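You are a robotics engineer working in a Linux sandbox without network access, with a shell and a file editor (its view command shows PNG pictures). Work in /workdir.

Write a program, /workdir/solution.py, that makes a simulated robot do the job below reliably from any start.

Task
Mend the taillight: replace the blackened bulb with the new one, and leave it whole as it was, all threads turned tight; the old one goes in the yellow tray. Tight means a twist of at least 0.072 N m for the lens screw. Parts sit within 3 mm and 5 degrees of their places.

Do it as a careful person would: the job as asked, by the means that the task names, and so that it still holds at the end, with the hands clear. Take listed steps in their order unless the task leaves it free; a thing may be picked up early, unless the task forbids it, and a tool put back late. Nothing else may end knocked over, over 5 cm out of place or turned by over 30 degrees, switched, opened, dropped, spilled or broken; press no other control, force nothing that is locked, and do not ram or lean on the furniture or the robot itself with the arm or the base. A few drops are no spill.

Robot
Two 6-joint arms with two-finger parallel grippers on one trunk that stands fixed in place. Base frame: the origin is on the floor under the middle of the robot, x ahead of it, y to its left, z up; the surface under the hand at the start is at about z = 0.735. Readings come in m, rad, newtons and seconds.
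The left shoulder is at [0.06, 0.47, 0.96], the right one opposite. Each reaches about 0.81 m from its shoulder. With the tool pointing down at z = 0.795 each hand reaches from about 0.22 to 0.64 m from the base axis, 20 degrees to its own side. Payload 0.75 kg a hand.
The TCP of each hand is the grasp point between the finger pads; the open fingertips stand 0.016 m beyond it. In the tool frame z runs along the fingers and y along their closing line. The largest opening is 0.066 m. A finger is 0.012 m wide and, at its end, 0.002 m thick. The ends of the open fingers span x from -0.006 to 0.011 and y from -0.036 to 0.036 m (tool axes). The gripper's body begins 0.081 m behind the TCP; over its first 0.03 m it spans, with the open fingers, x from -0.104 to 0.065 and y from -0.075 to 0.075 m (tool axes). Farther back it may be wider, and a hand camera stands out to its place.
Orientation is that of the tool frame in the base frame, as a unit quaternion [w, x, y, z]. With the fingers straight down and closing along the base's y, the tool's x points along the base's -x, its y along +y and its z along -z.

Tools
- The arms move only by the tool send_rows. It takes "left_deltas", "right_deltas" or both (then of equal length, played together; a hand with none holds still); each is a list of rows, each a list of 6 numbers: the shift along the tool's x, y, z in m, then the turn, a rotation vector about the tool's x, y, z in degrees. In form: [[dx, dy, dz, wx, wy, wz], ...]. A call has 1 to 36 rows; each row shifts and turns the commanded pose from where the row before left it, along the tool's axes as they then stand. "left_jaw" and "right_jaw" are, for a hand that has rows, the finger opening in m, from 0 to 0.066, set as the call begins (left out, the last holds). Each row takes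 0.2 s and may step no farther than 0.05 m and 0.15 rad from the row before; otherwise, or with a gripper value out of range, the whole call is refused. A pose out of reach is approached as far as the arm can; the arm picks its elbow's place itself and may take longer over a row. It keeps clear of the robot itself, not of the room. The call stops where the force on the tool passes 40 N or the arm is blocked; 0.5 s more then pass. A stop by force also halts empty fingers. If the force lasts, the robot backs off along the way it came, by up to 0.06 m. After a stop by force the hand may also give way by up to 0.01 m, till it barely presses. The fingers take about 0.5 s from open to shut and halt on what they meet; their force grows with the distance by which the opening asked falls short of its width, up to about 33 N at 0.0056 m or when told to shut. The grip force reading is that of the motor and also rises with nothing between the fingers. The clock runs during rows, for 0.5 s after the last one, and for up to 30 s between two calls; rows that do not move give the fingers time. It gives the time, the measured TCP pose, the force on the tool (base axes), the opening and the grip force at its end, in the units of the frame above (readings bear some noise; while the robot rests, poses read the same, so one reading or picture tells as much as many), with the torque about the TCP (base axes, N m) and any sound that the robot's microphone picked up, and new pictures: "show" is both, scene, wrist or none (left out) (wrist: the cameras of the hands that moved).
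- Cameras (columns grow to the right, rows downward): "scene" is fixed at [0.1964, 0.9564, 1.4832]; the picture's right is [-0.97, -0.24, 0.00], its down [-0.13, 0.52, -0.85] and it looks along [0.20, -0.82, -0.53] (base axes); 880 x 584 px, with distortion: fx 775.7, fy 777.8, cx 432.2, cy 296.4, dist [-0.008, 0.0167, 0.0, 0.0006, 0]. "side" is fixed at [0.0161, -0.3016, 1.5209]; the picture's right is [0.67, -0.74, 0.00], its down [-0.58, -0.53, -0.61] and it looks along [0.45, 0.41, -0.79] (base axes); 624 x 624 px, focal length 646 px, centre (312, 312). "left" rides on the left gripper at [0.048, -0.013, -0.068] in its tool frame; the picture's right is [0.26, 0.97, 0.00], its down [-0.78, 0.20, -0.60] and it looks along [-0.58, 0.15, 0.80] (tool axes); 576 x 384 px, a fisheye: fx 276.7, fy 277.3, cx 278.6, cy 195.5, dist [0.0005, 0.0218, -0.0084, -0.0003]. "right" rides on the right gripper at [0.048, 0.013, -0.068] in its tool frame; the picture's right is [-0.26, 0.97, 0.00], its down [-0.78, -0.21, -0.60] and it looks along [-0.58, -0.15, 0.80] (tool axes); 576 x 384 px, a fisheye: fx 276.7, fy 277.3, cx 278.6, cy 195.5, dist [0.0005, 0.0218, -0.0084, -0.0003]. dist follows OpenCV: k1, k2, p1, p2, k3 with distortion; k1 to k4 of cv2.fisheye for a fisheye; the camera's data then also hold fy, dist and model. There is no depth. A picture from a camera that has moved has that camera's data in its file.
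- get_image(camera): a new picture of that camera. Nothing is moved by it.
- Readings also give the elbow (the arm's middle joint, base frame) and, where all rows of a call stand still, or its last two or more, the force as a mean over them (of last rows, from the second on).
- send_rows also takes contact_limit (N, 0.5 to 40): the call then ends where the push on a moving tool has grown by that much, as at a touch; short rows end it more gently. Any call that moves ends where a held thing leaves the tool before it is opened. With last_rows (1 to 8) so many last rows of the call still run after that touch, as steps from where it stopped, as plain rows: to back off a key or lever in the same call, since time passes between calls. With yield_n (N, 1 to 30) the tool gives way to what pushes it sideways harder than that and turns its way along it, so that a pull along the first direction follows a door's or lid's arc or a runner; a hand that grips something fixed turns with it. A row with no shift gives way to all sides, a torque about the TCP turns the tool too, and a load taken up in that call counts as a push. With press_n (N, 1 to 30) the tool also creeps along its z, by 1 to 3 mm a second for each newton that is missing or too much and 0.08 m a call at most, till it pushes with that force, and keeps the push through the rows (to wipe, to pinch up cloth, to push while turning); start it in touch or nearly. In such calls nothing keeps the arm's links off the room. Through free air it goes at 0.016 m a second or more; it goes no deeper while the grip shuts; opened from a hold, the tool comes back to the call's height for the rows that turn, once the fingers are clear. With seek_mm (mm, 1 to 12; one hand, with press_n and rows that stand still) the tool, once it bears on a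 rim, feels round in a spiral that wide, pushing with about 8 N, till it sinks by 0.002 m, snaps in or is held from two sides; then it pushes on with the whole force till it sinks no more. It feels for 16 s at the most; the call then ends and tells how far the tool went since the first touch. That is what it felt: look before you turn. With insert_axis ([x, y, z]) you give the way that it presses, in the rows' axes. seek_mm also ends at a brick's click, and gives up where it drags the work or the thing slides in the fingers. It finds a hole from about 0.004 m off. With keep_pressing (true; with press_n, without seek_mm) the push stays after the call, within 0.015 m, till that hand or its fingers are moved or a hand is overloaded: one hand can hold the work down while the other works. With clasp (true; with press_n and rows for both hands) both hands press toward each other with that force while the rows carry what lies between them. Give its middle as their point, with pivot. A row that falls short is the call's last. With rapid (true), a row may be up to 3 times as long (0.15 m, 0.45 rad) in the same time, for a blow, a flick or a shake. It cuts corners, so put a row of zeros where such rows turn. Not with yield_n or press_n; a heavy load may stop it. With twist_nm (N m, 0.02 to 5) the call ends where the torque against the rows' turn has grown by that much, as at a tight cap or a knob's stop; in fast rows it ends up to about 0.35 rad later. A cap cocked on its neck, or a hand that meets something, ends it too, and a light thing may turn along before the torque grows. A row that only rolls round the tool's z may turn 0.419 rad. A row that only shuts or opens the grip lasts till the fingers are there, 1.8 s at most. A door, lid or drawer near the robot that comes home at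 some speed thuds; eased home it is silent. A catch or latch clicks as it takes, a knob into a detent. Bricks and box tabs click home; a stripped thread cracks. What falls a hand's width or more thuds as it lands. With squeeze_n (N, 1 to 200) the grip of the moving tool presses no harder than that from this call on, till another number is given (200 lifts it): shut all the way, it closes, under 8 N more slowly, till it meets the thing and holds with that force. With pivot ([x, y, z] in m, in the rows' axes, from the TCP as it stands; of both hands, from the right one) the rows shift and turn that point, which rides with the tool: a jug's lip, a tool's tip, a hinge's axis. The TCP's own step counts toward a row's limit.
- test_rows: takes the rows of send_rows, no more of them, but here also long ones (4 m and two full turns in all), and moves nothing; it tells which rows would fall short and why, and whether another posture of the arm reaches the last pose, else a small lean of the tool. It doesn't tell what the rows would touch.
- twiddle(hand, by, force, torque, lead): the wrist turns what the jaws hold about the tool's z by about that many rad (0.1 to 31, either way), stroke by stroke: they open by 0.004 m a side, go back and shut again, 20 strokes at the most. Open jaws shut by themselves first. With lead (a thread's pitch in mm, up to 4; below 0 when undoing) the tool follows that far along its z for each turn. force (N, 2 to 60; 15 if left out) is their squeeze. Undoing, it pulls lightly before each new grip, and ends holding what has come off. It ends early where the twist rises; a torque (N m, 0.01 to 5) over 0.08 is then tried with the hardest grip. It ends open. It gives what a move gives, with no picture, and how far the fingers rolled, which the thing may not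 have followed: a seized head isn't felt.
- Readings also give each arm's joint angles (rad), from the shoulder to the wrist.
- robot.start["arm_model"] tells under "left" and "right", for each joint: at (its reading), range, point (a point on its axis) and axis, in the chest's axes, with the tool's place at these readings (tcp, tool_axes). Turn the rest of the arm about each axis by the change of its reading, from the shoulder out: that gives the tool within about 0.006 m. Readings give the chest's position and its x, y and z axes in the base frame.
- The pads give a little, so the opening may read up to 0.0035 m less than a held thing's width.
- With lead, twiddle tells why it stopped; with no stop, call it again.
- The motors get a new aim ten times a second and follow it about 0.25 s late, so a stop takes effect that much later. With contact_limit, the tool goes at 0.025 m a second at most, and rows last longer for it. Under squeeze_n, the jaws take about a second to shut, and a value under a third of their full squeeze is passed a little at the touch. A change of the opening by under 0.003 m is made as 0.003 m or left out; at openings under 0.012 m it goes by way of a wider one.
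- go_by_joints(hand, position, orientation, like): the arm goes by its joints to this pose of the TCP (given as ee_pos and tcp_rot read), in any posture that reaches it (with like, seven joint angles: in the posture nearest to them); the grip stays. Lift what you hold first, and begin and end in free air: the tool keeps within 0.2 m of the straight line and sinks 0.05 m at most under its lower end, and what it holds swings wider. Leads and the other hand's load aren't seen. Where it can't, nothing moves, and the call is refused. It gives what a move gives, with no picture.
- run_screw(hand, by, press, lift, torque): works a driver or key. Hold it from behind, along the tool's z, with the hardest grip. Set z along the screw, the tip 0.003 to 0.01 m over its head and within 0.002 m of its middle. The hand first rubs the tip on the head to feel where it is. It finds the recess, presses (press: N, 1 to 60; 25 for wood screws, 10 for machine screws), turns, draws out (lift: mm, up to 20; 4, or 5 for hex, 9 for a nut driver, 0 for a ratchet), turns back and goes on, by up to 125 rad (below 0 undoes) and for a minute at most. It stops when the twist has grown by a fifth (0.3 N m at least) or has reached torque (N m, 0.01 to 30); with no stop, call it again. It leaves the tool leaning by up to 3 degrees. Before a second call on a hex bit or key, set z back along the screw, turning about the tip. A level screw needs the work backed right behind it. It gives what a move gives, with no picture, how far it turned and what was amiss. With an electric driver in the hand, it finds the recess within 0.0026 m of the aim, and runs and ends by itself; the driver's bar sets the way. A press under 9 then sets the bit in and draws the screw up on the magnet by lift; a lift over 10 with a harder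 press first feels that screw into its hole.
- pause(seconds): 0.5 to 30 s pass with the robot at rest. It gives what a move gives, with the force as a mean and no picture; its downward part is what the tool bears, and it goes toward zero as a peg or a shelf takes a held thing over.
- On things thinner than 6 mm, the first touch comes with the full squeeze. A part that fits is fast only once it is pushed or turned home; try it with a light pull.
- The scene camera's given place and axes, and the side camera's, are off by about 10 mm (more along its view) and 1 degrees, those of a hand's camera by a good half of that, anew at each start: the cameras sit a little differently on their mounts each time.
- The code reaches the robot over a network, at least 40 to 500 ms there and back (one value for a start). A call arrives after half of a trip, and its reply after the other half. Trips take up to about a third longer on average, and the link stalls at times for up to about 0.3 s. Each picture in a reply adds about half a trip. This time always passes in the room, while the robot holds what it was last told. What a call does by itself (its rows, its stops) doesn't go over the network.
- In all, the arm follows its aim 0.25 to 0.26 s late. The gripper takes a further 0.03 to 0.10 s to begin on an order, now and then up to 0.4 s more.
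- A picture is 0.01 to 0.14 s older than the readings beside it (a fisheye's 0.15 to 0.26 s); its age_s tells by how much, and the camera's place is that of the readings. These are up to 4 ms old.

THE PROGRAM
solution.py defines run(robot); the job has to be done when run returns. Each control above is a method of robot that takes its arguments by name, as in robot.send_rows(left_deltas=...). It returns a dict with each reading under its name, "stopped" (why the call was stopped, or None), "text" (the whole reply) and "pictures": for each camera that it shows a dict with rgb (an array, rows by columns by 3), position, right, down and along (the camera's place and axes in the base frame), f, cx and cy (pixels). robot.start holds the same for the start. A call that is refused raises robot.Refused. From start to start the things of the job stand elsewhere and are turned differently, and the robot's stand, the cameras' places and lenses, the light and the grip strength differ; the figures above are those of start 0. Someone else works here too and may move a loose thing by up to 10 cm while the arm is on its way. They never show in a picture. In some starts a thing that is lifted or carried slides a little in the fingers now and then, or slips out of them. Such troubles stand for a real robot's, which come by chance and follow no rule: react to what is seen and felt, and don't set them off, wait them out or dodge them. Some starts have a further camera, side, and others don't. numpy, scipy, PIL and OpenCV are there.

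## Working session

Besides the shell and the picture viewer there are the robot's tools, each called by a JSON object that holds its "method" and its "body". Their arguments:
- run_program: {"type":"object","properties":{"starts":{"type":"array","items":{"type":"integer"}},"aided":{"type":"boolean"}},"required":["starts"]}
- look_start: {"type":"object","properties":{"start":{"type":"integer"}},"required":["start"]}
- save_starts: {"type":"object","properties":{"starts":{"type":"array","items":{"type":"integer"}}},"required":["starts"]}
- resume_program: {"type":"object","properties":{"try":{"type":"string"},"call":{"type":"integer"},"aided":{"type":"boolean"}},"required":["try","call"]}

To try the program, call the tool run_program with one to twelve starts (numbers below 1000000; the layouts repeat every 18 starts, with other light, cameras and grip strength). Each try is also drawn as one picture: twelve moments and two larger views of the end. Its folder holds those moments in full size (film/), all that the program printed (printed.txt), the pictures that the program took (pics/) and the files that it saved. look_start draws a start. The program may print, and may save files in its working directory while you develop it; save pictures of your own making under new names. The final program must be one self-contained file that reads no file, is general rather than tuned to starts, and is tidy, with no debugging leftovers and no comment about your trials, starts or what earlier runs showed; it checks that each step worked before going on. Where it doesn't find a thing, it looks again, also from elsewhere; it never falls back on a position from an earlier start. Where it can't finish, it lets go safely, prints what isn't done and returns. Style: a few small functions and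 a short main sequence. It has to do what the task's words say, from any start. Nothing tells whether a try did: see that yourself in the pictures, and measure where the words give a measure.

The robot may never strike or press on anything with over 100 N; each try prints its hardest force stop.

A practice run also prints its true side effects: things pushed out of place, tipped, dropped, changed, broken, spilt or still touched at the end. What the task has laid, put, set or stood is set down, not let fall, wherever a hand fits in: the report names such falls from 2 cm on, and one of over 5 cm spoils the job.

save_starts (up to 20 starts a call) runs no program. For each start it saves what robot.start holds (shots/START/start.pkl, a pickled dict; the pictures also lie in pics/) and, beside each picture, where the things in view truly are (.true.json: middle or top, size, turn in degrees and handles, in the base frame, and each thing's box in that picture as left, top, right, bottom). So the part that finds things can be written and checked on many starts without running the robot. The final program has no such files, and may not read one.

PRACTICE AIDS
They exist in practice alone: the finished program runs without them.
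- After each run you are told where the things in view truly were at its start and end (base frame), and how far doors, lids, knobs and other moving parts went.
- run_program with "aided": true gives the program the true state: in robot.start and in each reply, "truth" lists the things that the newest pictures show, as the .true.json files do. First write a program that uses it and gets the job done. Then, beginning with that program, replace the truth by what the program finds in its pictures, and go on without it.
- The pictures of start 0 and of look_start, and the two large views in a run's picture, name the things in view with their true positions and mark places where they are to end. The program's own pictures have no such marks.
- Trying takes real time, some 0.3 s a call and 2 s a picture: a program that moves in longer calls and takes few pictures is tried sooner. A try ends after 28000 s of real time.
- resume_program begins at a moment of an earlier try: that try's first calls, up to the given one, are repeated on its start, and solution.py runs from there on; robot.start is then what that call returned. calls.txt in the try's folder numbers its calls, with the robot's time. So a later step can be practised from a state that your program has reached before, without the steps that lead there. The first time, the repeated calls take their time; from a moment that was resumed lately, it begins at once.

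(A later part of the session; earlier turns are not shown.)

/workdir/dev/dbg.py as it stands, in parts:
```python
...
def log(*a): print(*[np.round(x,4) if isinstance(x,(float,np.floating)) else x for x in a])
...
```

{"method": "run_program", "body": {"starts": [105,103,115,110], "aided": true}}

```text
start 105: the program ran to its end; ended at 1604 s after 915 calls; force stops 0; side effects: none; picture: runs/052_start105/film.png
truly, at the start (base frame, m): taillight body middle [0.388, -0.032, 0.767], turned -67.0 degrees; red tail lens middle [0.394, -0.03, 0.773], turned -67.0 degrees; new bulb middle [0.297, -0.137, 0.754], turned 112.0 degrees; lens screw middle [0.376, 0.013, 0.787], turned -67.0 degrees; lens screw middle [0.412, -0.072, 0.787], turned -67.0 degrees; yellow tray top [0.378, 0.132, 0.749], turned 56.0 degrees; yellow tray middle [0.378, 0.132, 0.76], turned 56.0 degrees; taillight parts board middle [0.339, 0.0, 0.746], turned -96.0 degrees; taillight leaflet middle [0.672, 0.041, 0.868], turned -96.0 degrees; orange cross screwdriver middle [0.236, -0.13, 0.76], turned -96.0 degrees; orange work shirt middle [0.539, 0.495, 0.781], its own corners (two of the hem, then the upper outer ends) [[0.499, 0.535, 0.737], [0.433, 0.461, 0.737], [0.555, 0.435, 0.736], [0.463, 0.602, 0.736]], the middle of its top edge [0.54, 0.497, 0.737], 12% lying open
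truly, at the end (base frame, m): taillight body middle [0.279, -0.057, 0.767], turned 96.0 degrees; red tail lens middle [0.338, 0.378, 0.756], turned 90.0 degrees; new bulb middle [0.282, -0.079, 0.762], turned -60.0 degrees; lens screw middle [0.339, 0.332, 0.77], turned 55.0 degrees; lens screw middle [0.338, 0.425, 0.77], turned 8.0 degrees; blackened bulb middle [0.368, 0.136, 0.759], turned 139.0 degrees; yellow tray top [0.378, 0.132, 0.749], turned 56.0 degrees; orange cross screwdriver middle [0.232, -0.131, 0.76], turned -78.0 degrees; taillight parts board middle [0.34, -0.001, 0.746], turned -96.0 degrees; yellow tray middle [0.378, 0.132, 0.76], turned 56.0 degrees; orange work shirt middle [0.539, 0.495, 0.781], its own corners (two of the hem, then the upper outer ends) [[0.499, 0.535, 0.737], [0.433, 0.461, 0.737], [0.555, 0.435, 0.736], [0.463, 0.602, 0.736]], the middle of its top edge [0.54, 0.497, 0.737], 12% lying open; taillight leaflet middle [0.672, 0.041, 0.868], turned -96.0 degrees
0.0306  0.801 ] -86.4667 [ 0.0193 -0.1423]
body right 0.7632 [ 0.2809 -0.045   0.7927] 93.8538 [0.0473 0.3543]
socket [0.9548 0.8785]
fit_bulb: the new bulb is not in the socket
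== fit_bulb 1334.4
body right 0.7475 [ 0.2811 -0.0446  0.7934] 93.8213 [0.0108 0.2347]
socket [0.9159 0.8762]
bulb [ 0.2959 -0.0338  0.7626] 0.514 [0.5671 0.516  0.7794] [ 0.3405 -0.8787 -0.3347] 0.6707
grasp 0 0.9
down [0.1276 2.6912 7.7576]
take right 0.0217
lean 11.4592
  high 1388.5 est [-1.   0.4 32.7] F [-0.4 -0.3 -0.6] 0.0215 ([0.278, -0.044, 0.808], -115.0, 13) ([0.283, -0.049, 0.767], 93.0)
lean 0.2865
  high 1393.2 est [-0.8 -0.1 32.8] F [ 0.7 -1.1 -0.3] 0.0215 ([0.279, -0.044, 0.808], -116.0, 7) ([0.283, -0.049, 0.767], 93.0)
peck (0, 0) body 0.81 [-4.  -5.3] from [ 0.1 -0.6  9.7] to [-0.6 -1.1  2.5] IN -0.1 
peck (1.5, 0) body 0.70 [-0.2 -4.2] from [ 1.   0.4 11.5] to [1.8 1.3 4.6] -- 3.1 
peck (-1.5, 0) body 0.73 [-0.4  0. ] from [-1.2 -0.  10.4] to [-0.7  0.3  3.4] IN 3.5 
peck (0, 1.5) body 0.74 [-0.  -0.6] from [ 0.2  0.9 10.4] to [1.  1.4 3.5] IN 0.5 
peck (0, -1.5) body 0.75 [ 0.3 -1.1] from [ 0.5 -1.5 10.6] to [ 1.  -1.4  4.5] -- 3.7 
  peck 1457.5 est [ 2.1 -0.9 23.9] F [ 1.9  0.5 -0.1] 0.0215 ([0.278, -0.056, 0.799], -117.0, 7) ([0.282, -0.055, 0.767], 94.0)
sway (0, 0) body 0.69 [0.1 0.1] from [ 0.1 -0.  11.6] to [-0.2  0.4  3.9] IN 7.6 
sway (2.5, 0) body 0.70 [0.2 0.2] from [ 1.4 -0.7 10.5] to [2.5 1.1 4.1] IN 8.4 
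sway (-2.5, 0) body 0.67 [2.1 0.2] from [-2.2 -0.2 11.1] to [-1.2  1.1  4. ] IN 8.1 
sway (0, 2.5) body 0.68 [-1.8  0.2] from [ 0.7  2.5 11.6] to [0.1 3.4 3.4] IN 7.1 
sway (0, -2.5) body 0.66 [-0.2 -0.3] from [-0.1 -2.8 10.4] to [-0.1 -1.8  4.1] IN 8.0 
sway (-2, -2) body 0.66 [-0.4  0.4] from [-1.8 -1.9 11.1] to [ 0.3 -1.1  4.4] -- 8.8 
sway (2, 2) body 0.65 [-0.  -0.5] from [ 2.2  1.7 10.7] to [2.  1.8 1.4] IN 6.2 
  sway 1578.3 est [ 0.4  0.  17.4] F [ 0.4 -0.5 -0.9] 0.0215 ([0.276, -0.055, 0.796], -121.0, 16) ([0.283, -0.054, 0.767], 94.0)
seek (2.5, 0) body 0.65 [0.3 0.2] from [ 1.9  0.1 11. ] to [-1.8  0.2 -4.2] IN 1.5 the right arm stopped: stopped in row 2 (right hand): it sank and bears again, or is held from two sides; the commanded pose is now the measured one['the right tool went since the first touch: [-0.0037, -0.0003, -0.0051]', 'stopped in row 2 (right hand): it sank and bears again, or is held from two sides; the commanded pose is now the measured one']
fit_bulb: the right arm cannot reach [ 0.273 -0.064  0.794]
TROUBLE fit_bulb

start 103: the program ran to its end; ended at 1654 s after 890 calls; force stops 0; side effects: none; picture: runs/052_start103/film.png
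truly, at the start (base frame, m): taillight body middle [0.383, 0.029, 0.767], turned -73.0 degrees; red tail lens middle [0.389, 0.031, 0.773], turned -73.0 degrees; new bulb middle [0.563, -0.096, 0.754], turned 5.0 degrees; lens screw middle [0.375, 0.075, 0.787], turned -73.0 degrees; lens screw middle [0.402, -0.013, 0.787], turned -73.0 degrees; yellow tray top [0.474, 0.186, 0.749], turned -84.0 degrees; orange cross screwdriver middle [0.36, -0.168, 0.76], turned -84.0 degrees; yellow tray middle [0.474, 0.186, 0.76], turned -84.0 degrees; taillight parts board middle [0.435, -0.019, 0.746], turned -84.0 degrees
truly, at the end (base frame, m): taillight body middle [0.3, 0.038, 0.767], turned 99.0 degrees; red tail lens middle [0.355, 0.362, 0.756], turned 89.0 degrees; new bulb middle [0.339, -0.027, 0.755], turned -6.0 degrees; lens screw middle [0.355, 0.316, 0.77], turned 132.0 degrees; lens screw middle [0.356, 0.408, 0.77], turned 63.0 degrees; blackened bulb middle [0.458, 0.194, 0.759], turned 148.0 degrees; yellow tray top [0.474, 0.186, 0.749], turned -84.0 degrees; taillight parts board middle [0.435, -0.02, 0.746], turned -84.0 degrees; orange cross screwdriver middle [0.36, -0.168, 0.76], turned -84.0 degrees; yellow tray middle [0.474, 0.186, 0.76], turned -84.0 degrees
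, 0.767], 96.0)
peck (0, 0) body 0.39 [-0.3 -0.8] from [ 0.2 -0.6 10.5] to [ 0.4 -1.4  3.3] IN 2.3 
peck (1.5, 0) body 0.37 [-0.4 -3.8] from [ 1.7  0.5 11.8] to [2.1 1.5 7.9] -- 6.3 
peck (-1.5, 0) body 0.40 [-0.5 -4. ] from [-0.8  0.2 11.5] to [-0.6  0.1  7.5] -- 4.7 
peck (0, 1.5) body 0.20 [-1.2 -5.7] from [ 0.3  1.4 11.5] to [1.  2.5 7.4] -- 6.4 
peck (0, -1.5) body 0.39 [-0.7 -4. ] from [ 0.1 -1.3 11.3] to [ 1.3 -1.1  7.3] -- 5.3 
  peck 1388.4 est [ 0.8 -1.5 25.2] F [ 0.2 -0.3 -1.3] 0.0216 ([0.322, 0.066, 0.798], -83.0, 3) ([0.327, 0.064, 0.767], 97.0)
sway (0, 0) body 0.43 [-0.5 -4. ] from [-0.4 -0.2 11. ] to [-0.  -0.4  2.9] IN 3.0 
sway (2.5, 0) body 0.38 [-1.3 -1.8] from [ 1.9  0.4 11.5] to [3.5 1.7 6.9] -- 6.6 
sway (-2.5, 0) body 0.39 [ 0.1 -3.9] from [-2.9 -0.2  9.1] to [-4.1  2.7  7.1] -- 8.0 
sway (0, 2.5) body 0.39 [-0. -3.] from [-0.1  3.  11.8] to [0.2 5.2 7. ] -- 6.1 
sway (0, -2.5) body 0.39 [-0.4 -2.7] from [ 0.5 -2.2 12.4] to [ 0.8 -3.1  3.4] IN 1.9 
sway (-2, -2) body 0.37 [ 1.2 -5. ] from [-1.9 -2.2 10.4] to [-1.5  0.1  7.8] -- 6.0 
sway (2, 2) body 0.41 [ 1.  -5.8] from [ 1.7  2.2 12.3] to [2.2 1.5 1.7] IN 2.1 
  sway 1511.3 est [ 1.8  0.8 17.4] F [ 0.5  2.  -1.1] 0.0216 ([0.324, 0.058, 0.791], -83.0, 3) ([0.33, 0.057, 0.767], 97.0)
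seek (2.5, 0) body 0.39 [ 2.7 -1.7] from [ 2.4  0.2 10.5] to [-10.3  10.    0.1] IN 9.7 ['the right tool went since the first touch: [-0.0133, 0.0075, -0.0002]']
seek (-2, 2) body 0.14 [-3.8  2.2] from [-1.5  2.4 11.7] to [-4.4  8.7 -2.4] IN -0.2 the right arm stopped: stopped in row 2 (right hand): it sank and bears again, or is held from two sides; the commanded pose is now the measured one['the right tool went since the first touch: [-0.0031, 0.0051, -0.0093]', 'stopped in row 2 (right hand): it sank and bears again, or is held from two sides; the commanded pose is now the measured one']
seek (0, -3) body 0.15 [3.5 0.7] from [-0.1 -2.7 10.7] to [ 3.7 -5.9 -4.8] IN 10.0 ['the right tool went since the first touch: [0.0031, -0.0055, -0.0031]']
  seek 1594.4 est [-3.6 -3.2 14.7] F [-0.2  0.1 -3.9] 0.0216 ([0.32, 0.049, 0.791], -82.0, 37) ([0.301, 0.038, 0.767], 99.0)
  let go 1612.6 est [ 1.6 -0.7 60.3] F [ 1.7  2.4 -0.7] 0.0374 ([0.339, -0.027, 0.755], -6.0, 77) ([0.3, 0.038, 0.767], 99.0)
body right 0.1392 [0.3041 0.0642 0.7901] 95.8097 [-1.1259 -0.1491]
body right 0.6032 [0.2861 0.036  0.7945] 100.609 [0.4624 0.182 ]
socket [0.6704 0.7952]
fit_bulb: the new bulb is not in the socket
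TROUBLE fit_bulb

start 115: the program ran to its end; ended at 1759 s after 837 calls; force stops 0; side effects: none; picture: runs/052_start115/film.png
truly, at the start (base frame, m): taillight body middle [0.414, -0.076, 0.767], turned -125.0 degrees; red tail lens middle [0.419, -0.08, 0.773], turned -125.0 degrees; new bulb middle [0.434, -0.193, 0.754], turned -108.0 degrees; lens screw middle [0.446, -0.042, 0.787], turned -125.0 degrees; lens screw middle [0.393, -0.118, 0.787], turned -125.0 degrees; yellow tray top [0.427, 0.134, 0.749], turned -86.0 degrees; orange cross screwdriver middle [0.298, -0.214, 0.76], turned -86.0 degrees; yellow tray middle [0.427, 0.134, 0.76], turned -86.0 degrees; taillight parts board middle [0.379, -0.069, 0.746], turned -86.0 degrees; yellow patch lead middle [0.514, -0.515, 0.737]; taillight leaflet middle [0.738, 0.076, 0.868], turned -79.0 degrees; yellow plug middle [0.609, -0.479, 0.741], turned -90.0 degrees
truly, at the end (base frame, m): taillight body middle [0.295, 0.024, 0.767], turned 81.0 degrees; red tail lens middle [0.342, 0.316, 0.756], turned 90.0 degrees; new bulb middle [0.389, 0.047, 0.755], turned -170.0 degrees; lens screw middle [0.342, 0.27, 0.77], turned 19.0 degrees; lens screw middle [0.342, 0.362, 0.77], turned 159.0 degrees; blackened bulb middle [0.409, 0.141, 0.759], turned 165.0 degrees; yellow tray top [0.426, 0.13, 0.749], turned -87.0 degrees; taillight parts board middle [0.376, -0.073, 0.746], turned -87.0 degrees; yellow tray middle [0.426, 0.13, 0.76], turned -87.0 degrees; orange cross screwdriver middle [0.294, -0.217, 0.76], turned -87.0 degrees; orange work shirt middle [0.589, 0.495, 0.781], its own corners (two of the hem, then the upper outer ends) [[0.549, 0.535,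 0.737], [0.483, 0.461, 0.737], [0.605, 0.435, 0.736], [0.513, 0.602, 0.736]], the middle of its top edge [0.59, 0.497, 0.737], 12% lying open
7], 80.0)
peck (0, 0) body 0.51 [-0.6 -0.4] from [ 0.2  0.4 10.9] to [ 1.  -0.8  4.6] -- 1.2 
peck (1.5, 0) body 0.49 [-0.2 -1.3] from [ 1.1 -0.5 10.6] to [ 1.3 -0.5  3.2] IN 1.7 
peck (-1.5, 0) body 0.57 [ 0.3 -1.4] from [-0.8 -1.1 10.3] to [-0.8 -1.3  3.1] IN 0.5 
peck (0, 1.5) body 0.54 [-1.2 -1.5] from [-0.3  1.  10.6] to [1.  2.8 7.4] -- 4.5 
peck (0, -1.5) body 0.53 [0.5 0.3] from [ 0.5 -1.4 12. ] to [-0.1 -2.8  4.1] IN -0.1 
  peck 1489.8 est [ 0.9 -3.3 22.3] F [ 0.7 -0.1 -1.5] 0.0219 ([0.315, 0.019, 0.796], -121.0, 2) ([0.321, 0.018, 0.767], 81.0)
sway (0, 0) body 0.50 [ 0.3 -3.9] from [-0.4 -0.6  9.8] to [ 0.6 -1.   1.5] IN 3.2 
sway (2.5, 0) body 0.54 [ 0.6 -2.2] from [ 3.   0.3 11.6] to [5.5 0.8 6.7] -- 9.4 
sway (-2.5, 0) body 0.49 [0.9 1.7] from [-1.9  0.2 11.7] to [-2.1 -1.7 -0.1] IN 2.1 
sway (0, 2.5) body 0.54 [-2.3 -3.2] from [-0.   2.2  9.1] to [0.2 1.  0.3] IN 3.3 
sway (0, -2.5) body 0.48 [1.3 0.8] from [-0.1 -2.4 10.4] to [ 0.5 -3.2  0.5] IN 3.7 
sway (-2, -2) body 0.53 [ 1.5 -4.2] from [-2.4 -1.6 10.3] to [-2.3 -2.3  0.6] IN 3.9 
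sway (2, 2) body 0.56 [-2.4 -3.6] from [ 1.7  2.3 10. ] to [1.9 5.  7.2] -- 8.9 
  sway 1625.8 est [ 1.6  6.  24.3] F [-0.6  0.3 -0.7] 0.0218 ([0.316, 0.014, 0.798], -121.0, 2) ([0.322, 0.01, 0.767], 81.0)
seek (2.5, 0) body 0.50 [1.9 3.1] from [ 2.5  0.5 10.2] to [-2.8  8.3 -0.6] IN 2.7 the right arm stopped: stopped in row 2 (right hand): it sank and bears again, or is held from two sides; the commanded pose is now the measured one['the right tool went since the first touch: [-0.0054, 0.0063, -0.0068]', 'stopped in row 2 (right hand): it sank and bears again, or is held from two sides; the commanded pose is now the measured one']
seek (-2, 2) body 0.62 [-3.1  5. ] from [-2.5  2.2 11.5] to [-12.3   9.3  -0.7] IN 9.3 ['the right tool went since the first touch: [-0.0105, 0.008, -0.0005]']
seek (0, -3) body 0.11 [ 3.8 -4.7] from [ 0.4 -3.4 10.1] to [-9.1  7.4 -1.7] IN 10.6 ['the right tool went since the first touch: [-0.0097, 0.009, -0.0003]']
  seek 1707.7 est [-2.4 -3.7 16. ] F [ 0.2 -0.3 -5.8] 0.0218 ([0.311, 0.011, 0.789], -123.0, 4) ([0.294, 0.023, 0.767], 81.0)
  let go 1728.3 est [ 1.3  0.3 64.1] F [ 0.4  0.5 -0.8] 0.0378 ([0.389, 0.047, 0.755], -170.0, 77) ([0.295, 0.024, 0.767], 81.0)
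body right 0.2247 [0.3047 0.0185 0.7893] -98.2175 [ 9.1471 -4.7289]
body right 0.8265 [0.2854 0.0236 0.7945] 82.2069 [ 0.3075 -0.546 ]
socket [0.8831 0.7989]
fit_bulb: the new bulb is not in the socket
TROUBLE fit_bulb

start 110: the program ran to its end; ended at 1209 s after 665 calls; force stops 0; side effects: none; picture: runs/052_start110/film.png
truly, at the start (base frame, m): taillight body middle [0.388, 0.045, 0.767], turned -93.0 degrees; red tail lens middle [0.394, 0.045, 0.773], turned -93.0 degrees; new bulb middle [0.412, -0.094, 0.754], turned 89.0 degrees; lens screw middle [0.397, 0.091, 0.787], turned -93.0 degrees; lens screw middle [0.392, -0.001, 0.787], turned -93.0 degrees; yellow tray top [0.395, 0.22, 0.749], turned -90.0 degrees; orange cross screwdriver middle [0.245, -0.12, 0.76], turned -90.0 degrees; yellow tray middle [0.395, 0.22, 0.76], turned -90.0 degrees; taillight parts board middle [0.335, 0.02, 0.746], turned -90.0 degrees; taillight leaflet middle [0.679, 0.027, 0.868], turned -78.0 degrees
truly, at the end (base frame, m): taillight body middle [0.291, 0.061, 0.767], turned 87.0 degrees; red tail lens middle [0.329, 0.399, 0.756], turned 90.0 degrees; new bulb middle [0.302, 0.058, 0.771], turned 12.0 degrees; lens screw middle [0.329, 0.352, 0.77], turned 146.0 degrees; lens screw middle [0.329, 0.445, 0.77], turned 180.0 degrees; blackened bulb middle [0.382, 0.231, 0.759], turned 166.0 degrees; yellow tray top [0.396, 0.221, 0.749], turned -90.0 degrees; taillight parts board middle [0.336, 0.021, 0.746], turned -90.0 degrees; orange cross screwdriver middle [0.246, -0.119, 0.76], turned -90.0 degrees; yellow tray middle [0.396, 0.221, 0.76], turned -90.0 degrees; taillight leaflet middle [0.679, 0.027, 0.868],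 turned -78.0 degrees; orange work shirt middle [0.539, 0.545, 0.781], its own corners (two of the hem, then the upper outer ends) [[0.499, 0.585, 0.737], [0.433, 0.51, 0.737], [0.555, 0.485, 0.736], [0.463, 0.651, 0.736]], the middle of its top edge [0.54, 0.547, 0.737], 12% lying open
5, 0) body 0.67 [ 0.3 -0.6] from [-1.2 -0.1 11.8] to [0.1 0.  4.8] -- 0.6 
peck (0, 1.5) body 0.66 [-0.4 -0.1] from [-0.2  0.8 10.7] to [0.8 3.4 6.5] -- 5.2 
peck (0, -1.5) body 0.57 [1.1 0.6] from [ 0.3 -1.1 11.3] to [ 0.7 -1.3  4.4] -- 1.0 
  peck 958.2 est [ 1.8 -0.  20.4] F [ 4.  6. -4.] 0.0216 ([0.311, 0.068, 0.794], 0.0, 3) ([0.316, 0.066, 0.767], 90.0)
sway (0, 0) body 0.69 [-0.1 -1.9] from [-0.4 -0.2 10. ] to [ 0.5 -1.5  1.3] IN 3.1 
sway (2.5, 0) body 0.64 [-0.5 -2.8] from [ 2.8  0.5 12.2] to [2.7 1.8 6.2] -- 3.7 
sway (-2.5, 0) body 0.60 [0.2 0.4] from [-2.3  0.9 12.2] to [-2.2  0.4  1. ] IN 3.5 
sway (0, 2.5) body 0.58 [-2.1  0.8] from [-0.5  2.3 10.6] to [0.  4.2 6. ] -- 8.3 
sway (0, -2.5) body 0.60 [-0.2 -0.4] from [-0.9 -3.1 10.6] to [ 2.5 -2.8  6.5] -- 4.8 
sway (-2, -2) body 0.69 [0.3 0.4] from [-2.1 -2.  11.2] to [-2.  -2.2  4. ] IN 3.1 
sway (2, 2) body 0.69 [-2.1 -2.3] from [ 1.6  2.  11.7] to [2.8 1.5 6.8] -- 6.4 
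  sway 1091.7 est [ 2.   0.3 24.1] F [ 0.8  1.7 -1.6] 0.0216 ([0.307, 0.062, 0.798], 1.0, 2) ([0.312, 0.062, 0.767], 90.0)
seek (2.5, 0) body 0.66 [0.5 0. ] from [ 2.9  0.3 12.2] to [-3.2  9.1  5.2] -- 10.0 ['the right tool went since the first touch: [-0.0075, 0.007, -0.001]']
seek (-2, 2) body 0.58 [-6.8  2.3] from [-2.5  2.3 10.3] to [ 0.1  5.5 -0.1] IN 0.5 the right arm stopped: stopped in row 2 (right hand): it sank and bears again, or is held from two sides; the commanded pose is now the measured one['the right tool went since the first touch: [0.0012, 0.0012, -0.0062]', 'stopped in row 2 (right hand): it sank and bears again, or is held from two sides; the commanded pose is now the measured one']
seek (0, -3) body 0.67 [-0.7  0.1] from [ 0.4 -2.6 11.8] to [-15.1   2.   -2.8] IN 1.2 the right arm stopped: stopped in row 2 (right hand): it sank and bears again, or is held from two sides; the commanded pose is now the measured one['the right tool went since the first touch: [-0.017, 0.0026, -0.0082]', 'stopped in row 2 (right hand): it sank and bears again, or is held from two sides; the commanded pose is now the measured one']
  seek 1170.8 est [-1.5 -3.4 15.6] F [ 0.   0.9 -4.4] 0.0202 ([0.298, 0.056, 0.792], 13.0, 2) ([0.291, 0.061, 0.767], 87.0)
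  let go 1195.2 est [ 0.6 -1.1 62.4] F [ 1.2  3.  -1.8] 0.0362 ([0.301, 0.058, 0.772], 12.0, 2) ([0.291, 0.061, 0.767], 87.0)
body right 0.7299 [0.2842 0.0604 0.7937] 87.5427 [-0.1293  0.0784]
socket [0.7007 0.9584]
fit_bulb: the new bulb is not in the socket
TROUBLE fit_bulb
```

```bash
cd /workdir; cut -c1-210 runs/052_start105/printed.txt | grep -vE "^(calib|align|take |pre |set )" | sed -n 1,75p
```

```text
== get_ready 0.0
spot [ 0.311 -0.037] -90.0
== carry 111.6
lens right 0.7748 [ 0.3944 -0.0313  0.7942] -66.556 [0.4297 0.2458]
lens left 0.7973 [ 0.3112 -0.0349  0.7932] -90.3507 [-0.2232  1.1206]
== undo_screw 160.1
lens right 0.7935 [ 0.3112 -0.035   0.7938] -89.997 [0.2046 0.3598]
head [-1.7809 -0.787  -0.9139] 0.0567 [0.7351 0.6906 0.5022] (0.787, 0)
.................head [-0.5674 -0.3961  4.2087] 0.2217 [0.6751 0.6274 0.5039] (0.792, -53)
== carry 331.1
lens left 0.8188 [ 0.3119 -0.0355  0.7942] -90.4868 [ 0.0325 -0.0401]
lens left 0.8639 [ 0.3107 -0.0361  0.7931] 89.786 [0.2582 0.6049]
== undo_screw 386.5
lens right 0.8129 [ 0.3111 -0.0363  0.7928] 90.5566 [-0.3014 -0.0381]
head [-1.9066 -0.352  -1.7557] 0.367 [0.7331 0.6893 0.5038] (0.787, 0)
.................head [0.5039 0.2834 3.269 ] 0.0644 [0.7023 0.6333 0.5212] (0.792, -58)
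== take_off_lens 566.1
lens left 0.8188 [ 0.3119 -0.0362  0.7932] 89.6169 [-0.1696  0.8402]
take_off_lens: the lens is not where it was
== take_off_lens 605.2
lens left 0.7651 [ 0.3117 -0.0365  0.7936] 89.712 [-0.1538  1.1887]
  pinned FL [ 1.1 -2.4 -0.3] FR [-0.4 -0.7 14.2] zR 774.1 0.0606 [('body', 319, -35, 767, 0), ('crew', 312, 11, 792, 0), ('crew', 314, -82, 792, 0), ('lens', 313, -36, 774, 0)]
  8 [19.3656 -2.2065] FL [ 1.5 -2.6 -2.9] FR [ 0.4 -0.3 17.5] zR 771.9 0.061 [('body', 314, -35, 767, 0), ('crew', 313, 11, 801, 0), ('crew', 315, -81, 793, 1), ('lens', 314, -35, 779, 1)]
  up FL [ 2.4 -3.4 -2.2] FR [ 0.4 -0.3 17.5] zR 771.9 0.061 [('body', 314, -35, 767, 0), ('crew', 314, 10, 824, 1), ('crew', 316, -82, 825, 1), ('lens', 315, -36, 811, 1)]
lens left 0.8591 [0.3397 0.3774 0.7772] -90.1402 [0.0327 0.292 ]
== discard_bulb 705.3
body left 0.3053 [ 0.3033 -0.024   0.7944] 92.5565 [ 0.7464 -0.2695]
body left 0.5498 [ 0.3024 -0.0062  0.7936] 92.2256 [ 0.7025 -0.3437]
socket [0.2315 0.1442]
body right 0.7869 [ 0.3031 -0.0055  0.7935] 92.5376 [0.2499 0.3616]
discard_bulb: the left hand does not get to [0.302 0.006 0.812]
== discard_bulb 780.6
body left 0.686 [ 0.3024 -0.0065  0.7943] 92.4181 [0.3071 0.0017]
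socket [0.2141 0.1514]
body right 0.659 [ 0.3031 -0.0056  0.7935] 92.507 [0.269  0.3871]
[ 834.7 heard: pop ]
pull 8 [ 1.325  -6.7506 12.0816] [ 0.5  0.7 -4.6] 0.0217 [-0.1  0.6 21. ]
pull 12 [  2.5741 -14.1088  25.4827] [ 0.5  0.  -5.8] 0.0217 [ 0.2  4.4 25.9]
tray [0.3774 0.1303 0.749 ] (array([0.3699, 0.1368, 0.749 ]), np.False_)
in tray [0.747  0.7259]
== fit_bulb 882.9
body right 0.7599 [ 0.302  -0.0053  0.7938] 92.4699 [0.176  0.3301]
socket [0.9623 0.9   ]
bulb [ 0.3006 -0.1454  0.7555] 0.6231 [0.7738 0.7837 0.7708] [-0.3695  0.896  -0.2461] 0.821
grasp 0 0.9
down [0.3088 0.1032 0.4979]
lean 1.1459
  high 965.3 est [-0.7  0.4 30.3] F [ 1.9  2.3 -1.4] 0.0217 ([0.3, -0.005, 0.804], -87.0, 2) ([0.307, -0.005, 0.767], 93.0)
lean 0.0
  high 968.0 est [-1.   0.4 32.3] F [-1.4 -1.9  0.7] 0.0217 ([0.3, -0.005, 0.806], -87.0, 2) ([0.307, -0.005, 0.767], 93.0)
peck (0, 0) body 0.57 [ 0.  -0.7] from [-0.3 -0.1 10. ] to [-0.1 -0.7  2.4] IN 1.3 
peck (1.5, 0) body 0.58 [-1.5 -2.8] from [ 0.9 -0.1 10.1] to [ 1.1 -0.8  3.5] IN 1.0 
peck (-1.5, 0) body 0.60 [ 0.1 -3.1] from [-1.2  0.3 11.1] to [-0.7 -1.   3.8] IN 2.4 
peck (0, 1.5) body 0.77 [-2.5 -3. ] from [-0.3  1.6 10.7] to [0.1 0.7 3.5] IN 2.7 
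peck (0, -1.5) body 0.70 [-1.2 -1.7] from [-1.6 -3.   9.8] to [ 0.8 -0.9  4.4] -- 1.5 
  peck 1033.0 est [ 2.6  0.  23.2] F [ 2.6  0.6 -1.1] 0.0217 ([0.299, -0.016, 0.798], -87.0, 2) ([0.303, -0.018, 0.767], 93.0)
sway (0, 0) body 0.61 [ 1.3 -1.8] from [-0.1  0.5 10.7] to [ 1.7 -0.6  1.5] IN 1.4 
sway (2.5, 0) body 0.68 [ 1.2 -2. ] from [ 3.2  0.1 12.5] to [5.6 1.6 5.8] -- 5.5 
sway (-2.5, 0) body 0.59 [ 0.2 -0. ] from [-2.2  0.5 11.7] to [-0.6 -0.9  1. ] IN 1.3 
sway (0, 2.5) body 0.61 [-1.8 -1.7] from [ 0.4  2.9 11.4] to [0.9 1.3 0.3] IN 3.0 
sway (0, -2.5) body 0.62 [ 0.5 -0.1] from [ 0.2 -2.1 10.7] to [ 1.4 -2.6  0.3] IN 2.3 
sway (-2, -2) body 0.58 [ 0.7 -3.6] from [-2.3 -1.6 11.2] to [ 0.1 -1.7  2.5] IN 3.1 
sway (2, 2) body 0.69 [-0.2 -3.1] from [ 2.2  1.6 10.1] to [3.1 3.9 6.4] -- 7.4 
  sway 1152.9 est [ 4.5  4.8 24.6] F [ 1.8  2.1 -2.3] 0.0217 ([0.302, -0.024, 0.799], -87.0, 1) ([0.305, -0.028, 0.767], 93.0)
seek (2.5, 0) body 0.59 [0.4 0.1] from [ 2.4  0.6 12.2] to [-7.2  8.6  4.7] -- 9.7 ['the right tool went since the first touch: [-0.0103, 0.007, -0.0002]']
seek (-2, 2) body 0.21 [-5.5  2.3] from [-1.6  2.2 11.9] to [-11.7   8.9  -3. ] IN 10.3 ['the right tool went since the first touch: [-0.0107, 0.0062, -0.0001]']
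seek (0, -3) body 0.18 [-2.2  2.1] from [ 0.  -2.3 11.3] to [-7.8 -0.8 -4.3] IN 6.0 ['the right tool went since the first touch: [-0.0089, -0.0004, -0.0062]']
  seek 1238.3 est [-2.2 -3.3 18.3] F [ 0.8 -0.9 -5.2] 0.0215 ([0.298, -0.033, 0.794], -85.0, 15) ([0.284, -0.036, 0.767], 95.0)
push 8 [0.4 4.  9.5] [301.4271 -34.3965 787.6811]
push 11 [-0.3  2.7 11.5] [298.7436 -37.8341 781.7963]
push 14 [-1.3  2.7 16.2] [298.2446 -37.7119 782.0275]
push 17 [-1.   6.  18.5] [297.5305 -37.4053 781.182 ]
push 20 [-0.3  5.5 22.5] [296.186  -38.5992 777.6541]
  let go 1260.9 est [-3.6 -6.1 52.2] F [ 0.5  1.1 -1.1] 0.0374 ([0.298, -0.041, 0.762], -139.0, 77) ([0.286, -0.044, 0.767], 94.0)
body right 0.2082 [ 0.2926 -0.0253  0.7921] -85.9899 [3.0813 1.0844]
```

```bash
cd /workdir; for s in 103 115 110; do echo "#### $s"; cut -c1-200 runs/052_start$s/printed.txt | grep -vE "^(calib|align|take |set )" | sed -n '/== undo/,/peck (1.5/p' | grep -vE "^(pull|socket|grasp|down|in tray)" | awk '/== take_off/{f=1} f||/head|:/' ; done; grep -E "^pre" runs/052_start105/printed.txt | tail -4
```

```text
#### 103
head [ 1.8046  0.8853 -1.1102] 0.2426 [0.5864 0.6621 0.5096] (0.787, 0)
................head [-2.986  -1.0721  3.5893] 0.2637 [0.6474 0.7323 0.4097] (0.792, 35)
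head [ 2.4805 -1.0581 -0.657 ] 0.1183 [0.6096 0.6855 0.4846] (0.787, 0)
................head [ 1.0878 -1.5647  3.54  ] 0.2877 [0.628  0.7051 0.4491] (0.792, -30)
== take_off_lens 561.3
lens left 0.9079 [0.3479 0.0886 0.7937] 89.8269 [0.8864 0.5336]
pre right 0.8636 [-0.0787 -1.6788  1.2648] 0.9402
pre left 0.9355 [ 0.4573  0.4158 -1.1727] -0.8556
  pinned FL [ 0.8 -0.5  0.2] FR [1.7 0.4 9.6] zR 772.8 0.0608 [('body', 362, 87, 767, 0), ('crew', 356, 42, 792, 0), ('crew', 356, 133, 792, 0), ('lens', 356, 88, 774, 0)]
  8 [ 5.0981 -0.2329] FL [  4.5  -5.8 -16.6] FR [-0.6 -0.3 13.8] zR 772.5 0.0606 [('body', 355, 91, 767, 0), ('body', 355, 91, 768, 1), ('crew', 348, 45, 792, 1), ('crew', 348, 46, 793, 1), ('crew', 3
  14 [45.0208 -4.6556] FL [ 0.6  0.1 -1.8] FR [ 1.2  3.2 20.7] zR 768.1 0.0611 [('body', 355, 91, 767, 0), ('crew', 356, 134, 831, 1), ('crew', 357, 42, 832, 1), ('lens', 357, 88, 818, 1)]
  up FL [ 0.2  0.  -1.2] FR [ 1.2  3.2 20.7] zR 768.1 0.0611 [('body', 355, 91, 767, 0), ('crew', 354, 134, 838, 1), ('crew', 355, 42, 839, 1), ('lens', 355, 88, 825, 1)]
lens left 0.9545 [0.3485 0.3606 0.7761] -90.9521 [ 1.0628 -0.0325]
== discard_bulb 664.5
body left 0.8047 [0.3409 0.0903 0.7943] 89.239 [0.5164 0.3815]
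body right 0.4598 [0.3403 0.09   0.7929] 91.4102 [-0.8791 -0.4216]
body right 0.657 [0.3403 0.0904 0.7946] 91.217 [0.1081 0.2366]
[ 731.0 heard: pop ]
tray [0.4622 0.1832 0.749 ] (array([0.4476, 0.1951, 0.749 ]), np.False_)
== fit_bulb 781.2
body right 0.8581 [0.3406 0.0905 0.7942] 91.2228 [-0.3558 -0.1606]
bulb [ 0.5477 -0.0977  0.756 ] 0.9395 [0.6664 0.7368 0.8149] [ 0.967   0.0996 -0.2346] 0.7406
lean 4.2972
  high 865.2 est [-0.2  0.  33.4] F [ 0.2  2.  -0.6] 0.0216 ([0.348, 0.091, 0.806], -90.0, 6) ([0.355, 0.091, 0.767], 90.0)
lean 0.0
  high 868.6 est [ 0.1 -0.1 30.5] F [ 1.3  1.3 -1.8] 0.0216 ([0.348, 0.092, 0.803], -90.0, 3) ([0.355, 0.091, 0.767], 90.0)
peck (0, 0) body 0.54 [1.3 0.1] from [ 0.1 -0.2 10.7] to [-0.9 -0.1  3.5] IN 2.1 
peck (1.5, 0) body 0.57 [-3.6 -2.9] from [ 1.9 -0.2 10.4] to [1.6 0.  5.7] -- 3.3 
#### 115
head [-0.9562  3.0856 -1.1771] 0.3489 [0.6497 0.5282 0.5044] (0.787, 0)
................head [-1.1704 -1.6889  4.7707] 0.1863 [0.5945 0.4695 0.5135] (0.792, -69)
head [ 0.8316  2.3038 -0.7748] 0.1123 [0.6345 0.5213 0.5103] (0.787, 1)
.................head [-0.6148 -1.3633  4.462 ] 0.1318 [0.6096 0.5084 0.4969] (0.792, 77)
== take_off_lens 656.9
lens left 0.7633 [0.3116 0.0447 0.7935] 89.8321 [-0.0088  0.8453]
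pre right 0.875 [ 0.088  -2.6412  1.215 ] 0.2351
pre left 0.8831 [-0.1073  1.464  -0.494 ] -0.2808
  pinned FL [-1.9  0.6  0.2] FR [-0.6 -0.4 11.3] zR 775.0 0.0607 [('body', 323, 44, 767, 0), ('crew', 317, -2, 792, 0), ('crew', 318, 90, 792, 0), ('lens', 317, 44, 774, 0)]
  8 [21.6217 -0.4839] FL [ 3.3 -1.9 -2.8] FR [ 0.1 -0.1 15.4] zR 774.5 0.0607 [('body', 323, 44, 767, 0), ('crew', 317, -2, 808, 0), ('crew', 318, 90, 808, 0), ('crew', 319, 90, 808, 0), ('lens', 317,
  up FL [ 1.9 -2.9 -1.2] FR [ 0.1 -0.1 15.4] zR 774.5 0.0607 [('body', 323, 44, 767, 0), ('crew', 318, -2, 839, 0), ('crew', 318, 90, 839, 0), ('lens', 317, 45, 825, 0)]
lens left 0.8977 [0.3392 0.3165 0.7758] -90.099 [0.2158 0.4777]
== discard_bulb 771.4
body left 0.6698 [0.3143 0.0441 0.7929] 89.4983 [0.2362 0.3804]
body right 0.835 [0.3138 0.0427 0.7948] 90.1428 [ 0.4831 -0.4226]
[ 834.0 heard: pop ]
tray [0.4204 0.137  0.749 ] (array([0.4244, 0.133 , 0.749 ]), np.True_)
== fit_bulb 888.1
body right 0.8636 [0.3142 0.0421 0.7949] 89.8872 [ 0.5363 -0.5681]
bulb [ 0.4338 -0.1872  0.7538] 0.5384 [0.7005 0.7722 0.9324] [-0.3125 -0.9301 -0.193 ] 0.8608
lean 7.4485
  high 956.3 est [-0.4  0.6 33.6] F [ 0.2  0.1 -0.2] 0.0215 ([0.317, 0.044, 0.804], -90.0, 7) ([0.322, 0.041, 0.767], 89.0)
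lean 0.0
  high 967.1 est [ 0.5 -1.5 31.3] F [-1.3 -3.   0.9] 0.0215 ([0.317, 0.043, 0.803], -91.0, 3) ([0.322, 0.041, 0.767], 89.0)
peck (0, 0) body 0.47 [-0.9 -3.8] from [-0.1 -0.2  9. ] to [-0.5 -0.8  2.8] IN 2.4 
peck (1.5, 0) body 0.44 [ 0.4 -1.5] from [ 1.3  0.3 11.9] to [1.9 2.  8.9] -- 8.4 
#### 110
head [ 1.6829 -0.7003 -0.3364] 0.2497 [0.575  0.6255 0.3744] (0.787, 0)
.................head [ 1.5887 -1.0596  4.0913] 0.0583 [0.5193 0.5651 0.3566] (0.792, 67)
head [ 1.9967 -0.2275 -0.4243] 0.1429 [0.5519 0.6008 0.3692] (0.787, 0)
.................head [ 0.4627 -1.901   4.4565] 0.2805 [0.5551 0.5724 0.338 ] (0.792, 103)
== take_off_lens 570.4
lens left 0.8258 [0.315  0.0625 0.7938] 88.9953 [0.0646 1.5908]
pre right 0.8864 [-1.1025 -0.655  -0.2915] -0.522
pre left 0.8592 [ 2.3317 -0.6433 -0.2875] 0.455
  pinned FL [-2.2  1.6 -0.2] FR [2. 3. 8.] zR 771.9 0.0607 [('body', 323, 64, 767, 0), ('crew', 316, 18, 792, 0), ('crew', 317, 110, 792, 0), ('lens', 317, 64, 774, 0)]
  8 [20.6311 -0.8056] FL [ 1.9 -1.8 -2.1] FR [ 1.3  1.1 13.2] zR 771.1 0.0607 [('body', 314, 66, 767, 0), ('crew', 317, 17, 808, 0), ('crew', 319, 109, 808, 0), ('lens', 318, 64, 795, 0)]
  up FL [ 0.7  0.5 -1.6] FR [ 1.3  1.1 13.2] zR 771.1 0.0607 [('body', 314, 66, 767, 0), ('crew', 317, 17, 840, 1), ('crew', 319, 109, 839, 1), ('lens', 318, 63, 826, 1)]
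lens left 0.9114 [0.3304 0.3965 0.7767] -89.8286 [-0.0163  0.1556]
== discard_bulb 674.0
body left 0.8339 [0.3081 0.0636 0.7947] 90.1073 [0.4458 0.2357]
body right 0.8274 [0.3076 0.0649 0.7937] 90.1935 [-0.3377 -0.1866]
[ 730.4 heard: pop ]
tray [0.3942 0.2172 0.749 ] (array([0.3965, 0.2165, 0.749 ]), np.True_)
== fit_bulb 780.5
body right 0.8557 [0.3094 0.0652 0.7942] 90.1433 [-0.3879 -0.1655]
bulb [ 0.403  -0.1013  0.7545] 0.4225 [0.7374 0.7882 0.8582] [ 0.9259  0.3246 -0.193 ] 0.7914
fit_bulb: the right hand has not got hold
== fit_bulb 832.6
body right 0.8487 [0.3099 0.066  0.7941] 90.2088 [-0.5069 -0.1518]
bulb [ 0.3974 -0.0875  0.7562] 0.6361 [0.7079 0.7594 0.814 ] [ 0.9821  0.0703 -0.175 ] 0.8043
lean 8.8808
  high 889.6 est [ 0.3 -0.3 32.2] F [ 1.2 -0.3 -1.1] 0.0216 ([0.312, 0.068, 0.805], 1.0, 7) ([0.316, 0.068, 0.767], 90.0)
lean 0.2865
  high 894.9 est [ 0.9  0.8 33.4] F [0.4 0.3 0.2] 0.0216 ([0.312, 0.069, 0.807], 1.0, 3) ([0.316, 0.068, 0.767], 90.0)
peck (0, 0) body 0.66 [-1.6 -1. ] from [-0.6  0.2  9.6] to [-0.1  0.7  5.3] -- 1.9 
peck (1.5, 0) body 0.63 [-0.8  0.2] from [ 1.8  0.2 12.6] to [ 2.2 -0.1  7.2] -- 2.6 
pre right 0.875 [ 1.1447  0.6621 -2.0959] -1.1103
pre right 0.5341 [-0.0056 -3.7486  1.9255] -2.0283
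pre right 0.875 [ 1.5551  0.2123 -0.0712] -0.0443
pre left 0.95 [ 0.179  -1.1403 -0.8262] 1.0241
```

```bash
cd /workdir/dev; cat > q6.py <<'E'
import pickle,numpy as np,sys
np.set_printoptions(precision=0,suppress=True,linewidth=200)
for run in sys.argv[1:]:
    S=pickle.load(open(f'/workdir/runs/{run}/log.pkl','rb'))['states']; T=sorted(S)
    for h in('left','right'):
        s=np.array([S[t]['arms'][h]['sag'] for t in T])*1e3; u=np.unique(s,axis=0)
        k=np.abs(s-[0,-19,-6,0,0,0])[:,:3].max(1).argmax()
        print(run,h,'med',np.median(u,0),'lo',np.percentile(u,3,0),'hi',np.percentile(u,97,0),'worst',round(T[k]),s[k])
E
python3 q6.py 052_start{105,103,115,110} 051_start{100,108,109}; python3 - <<'E'
import pickle,numpy as np
np.set_printoptions(precision=0,suppress=True,linewidth=200)
S=pickle.load(open('/workdir/runs/052_start105/log.pkl','rb'))['states']; last=None
for t in sorted(S):
    s=S[t]['arms']['left']['sag']*1e3
    if 660<t<830 and (last is None or (s!=last).any()): print(t,s)
    last=s
E
```

```text
052_start105 left med [ -1. -18.  -6.   2.  -1.  -1.] lo [ -5. -27. -12.  -1. -21.  -3.] hi [-0. 10. -2. 14.  7.  4.] worst 688 [ -4.  11.  -1.  16. -22.  -2.]
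052_start105 right med [ -0. -20.  -4.   2.   3.   1.] lo [-10. -29.  -9. -30.  -0.  -9.] hi [  2. -16.  11.  17.   9.  23.] worst 1159 [  2. -29.  12.  12.   8.  -2.]
052_start103 left med [ -1. -20.  -8.  -0.   0.  -0.] lo [ -1. -24. -11.  -3.  -3.  -3.] hi [  2. -16.  -4.   1.   4.   2.] worst 151 [ -1. -25. -11.  -2.   1.   2.]
052_start103 right med [  0. -24.  -5.   6.   0.  -2.] lo [ -4. -27.  -7.  -2.  -6. -15.] hi [  3. -19.  -2.  20.   5.   7.] worst 954 [ -0. -27.  -4.   0.  -3.   5.]
052_start115 left med [  0. -18.  -5.  -3.   0.   0.] lo [  0. -20.  -8.  -4.  -0.  -4.] hi [  1. -17.  -5.   2.   3.   3.] worst 446 [  0. -20.  -9.   1.   1.   0.]
052_start115 right med [ -1. -22.  -6.   1.   1.   1.] lo [ -4. -30. -11.  -8.  -3.  -7.] hi [  1. -17.   8.  12.   4.   9.] worst 1332 [ -3. -32.  17.   3.  -7.   0.]
052_start110 left med [  0. -19.  -7.  -0.   2.   0.] lo [ -0. -21. -14.  -1.   0.  -0.] hi [  1. -16.  -5.   0.   4.   2.] worst 359 [  0. -16. -15.  -1.   3.   2.]
052_start110 right med [ -3. -19.  -8.  -1.   4.   1.] lo [-10. -24. -17. -19.   0. -10.] hi [  1. -11.  -5.  11.  10.  18.] worst 1101 [-12. -13. -17. -11.  11.  10.]
051_start100 left med [  0. -17. -10.  -0.   1.  -0.] lo [ -2. -19. -12.  -3.  -2.  -3.] hi [  2. -14.  -7.   1.   3.   3.] worst 1304 [ -0. -17. -14.  -0.   3.  -2.]
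051_start100 right med [  0. -21.  -7.   1.   2.   1.] lo [ -2. -27. -11.  -2.  -0.  -6.] hi [  2. -17.  -4.   8.   5.   5.] worst 158 [  1. -28.  -7.   1.  -0.   1.]
051_start108 left med [  0. -19.  -9.  -0.   1.  -1.] lo [ -2. -22. -14.  -3.  -3.  -4.] hi [  2. -14.  -5.   2.   3.   1.] worst 1335 [  1. -21. -14.   0.  -1.  -3.]
051_start108 right med [ -0. -20.  -5.   2.   3.   0.] lo [ -1. -25. -14.  -0.  -1.  -6.] hi [  1. -18.  -2.   7.   6.   2.] worst 161 [  1. -22. -16.   1.   6.   1.]
051_start109 left med [  1. -18.  -9.  -1.   1.  -0.] lo [ -0. -26. -14.  -5.  -2.  -2.] hi [  3. -13.  -5.   1.   5.   4.] worst 869 [  0. -30.  -7.  -1.   1.   1.]
051_start109 right med [  0. -19.  -5.   1.   1.   0.] lo [ -2. -23.  -8.  -1.  -2.  -7.] hi [  1. -17.  -4.  10.   2.   2.] worst 639 [  1. -24.  -5.  -1.   1.   2.]
682.0 [ -3. -10.  -6.   2.  -7.   1.]
683.5 [ -5.  -3.  -5.   5. -15.   2.]
684.8 [ -5.   4.  -3.   6. -19.   6.]
686.2 [ -4.   9.  -2.  10. -21.   3.]
687.6 [ -4.  11.  -1.  16. -22.  -2.]
766.2 [ -3.   6.  -2.  13. -16.  -2.]
767.6 [ -2.   0.  -2.   9. -13.  -2.]
769.0 [-2. -6. -3.  6. -9. -2.]
770.4 [ -1. -12.  -3.   5.  -6.  -2.]
771.3 [ -1. -16.  -3.   4.  -1.  -2.]
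```

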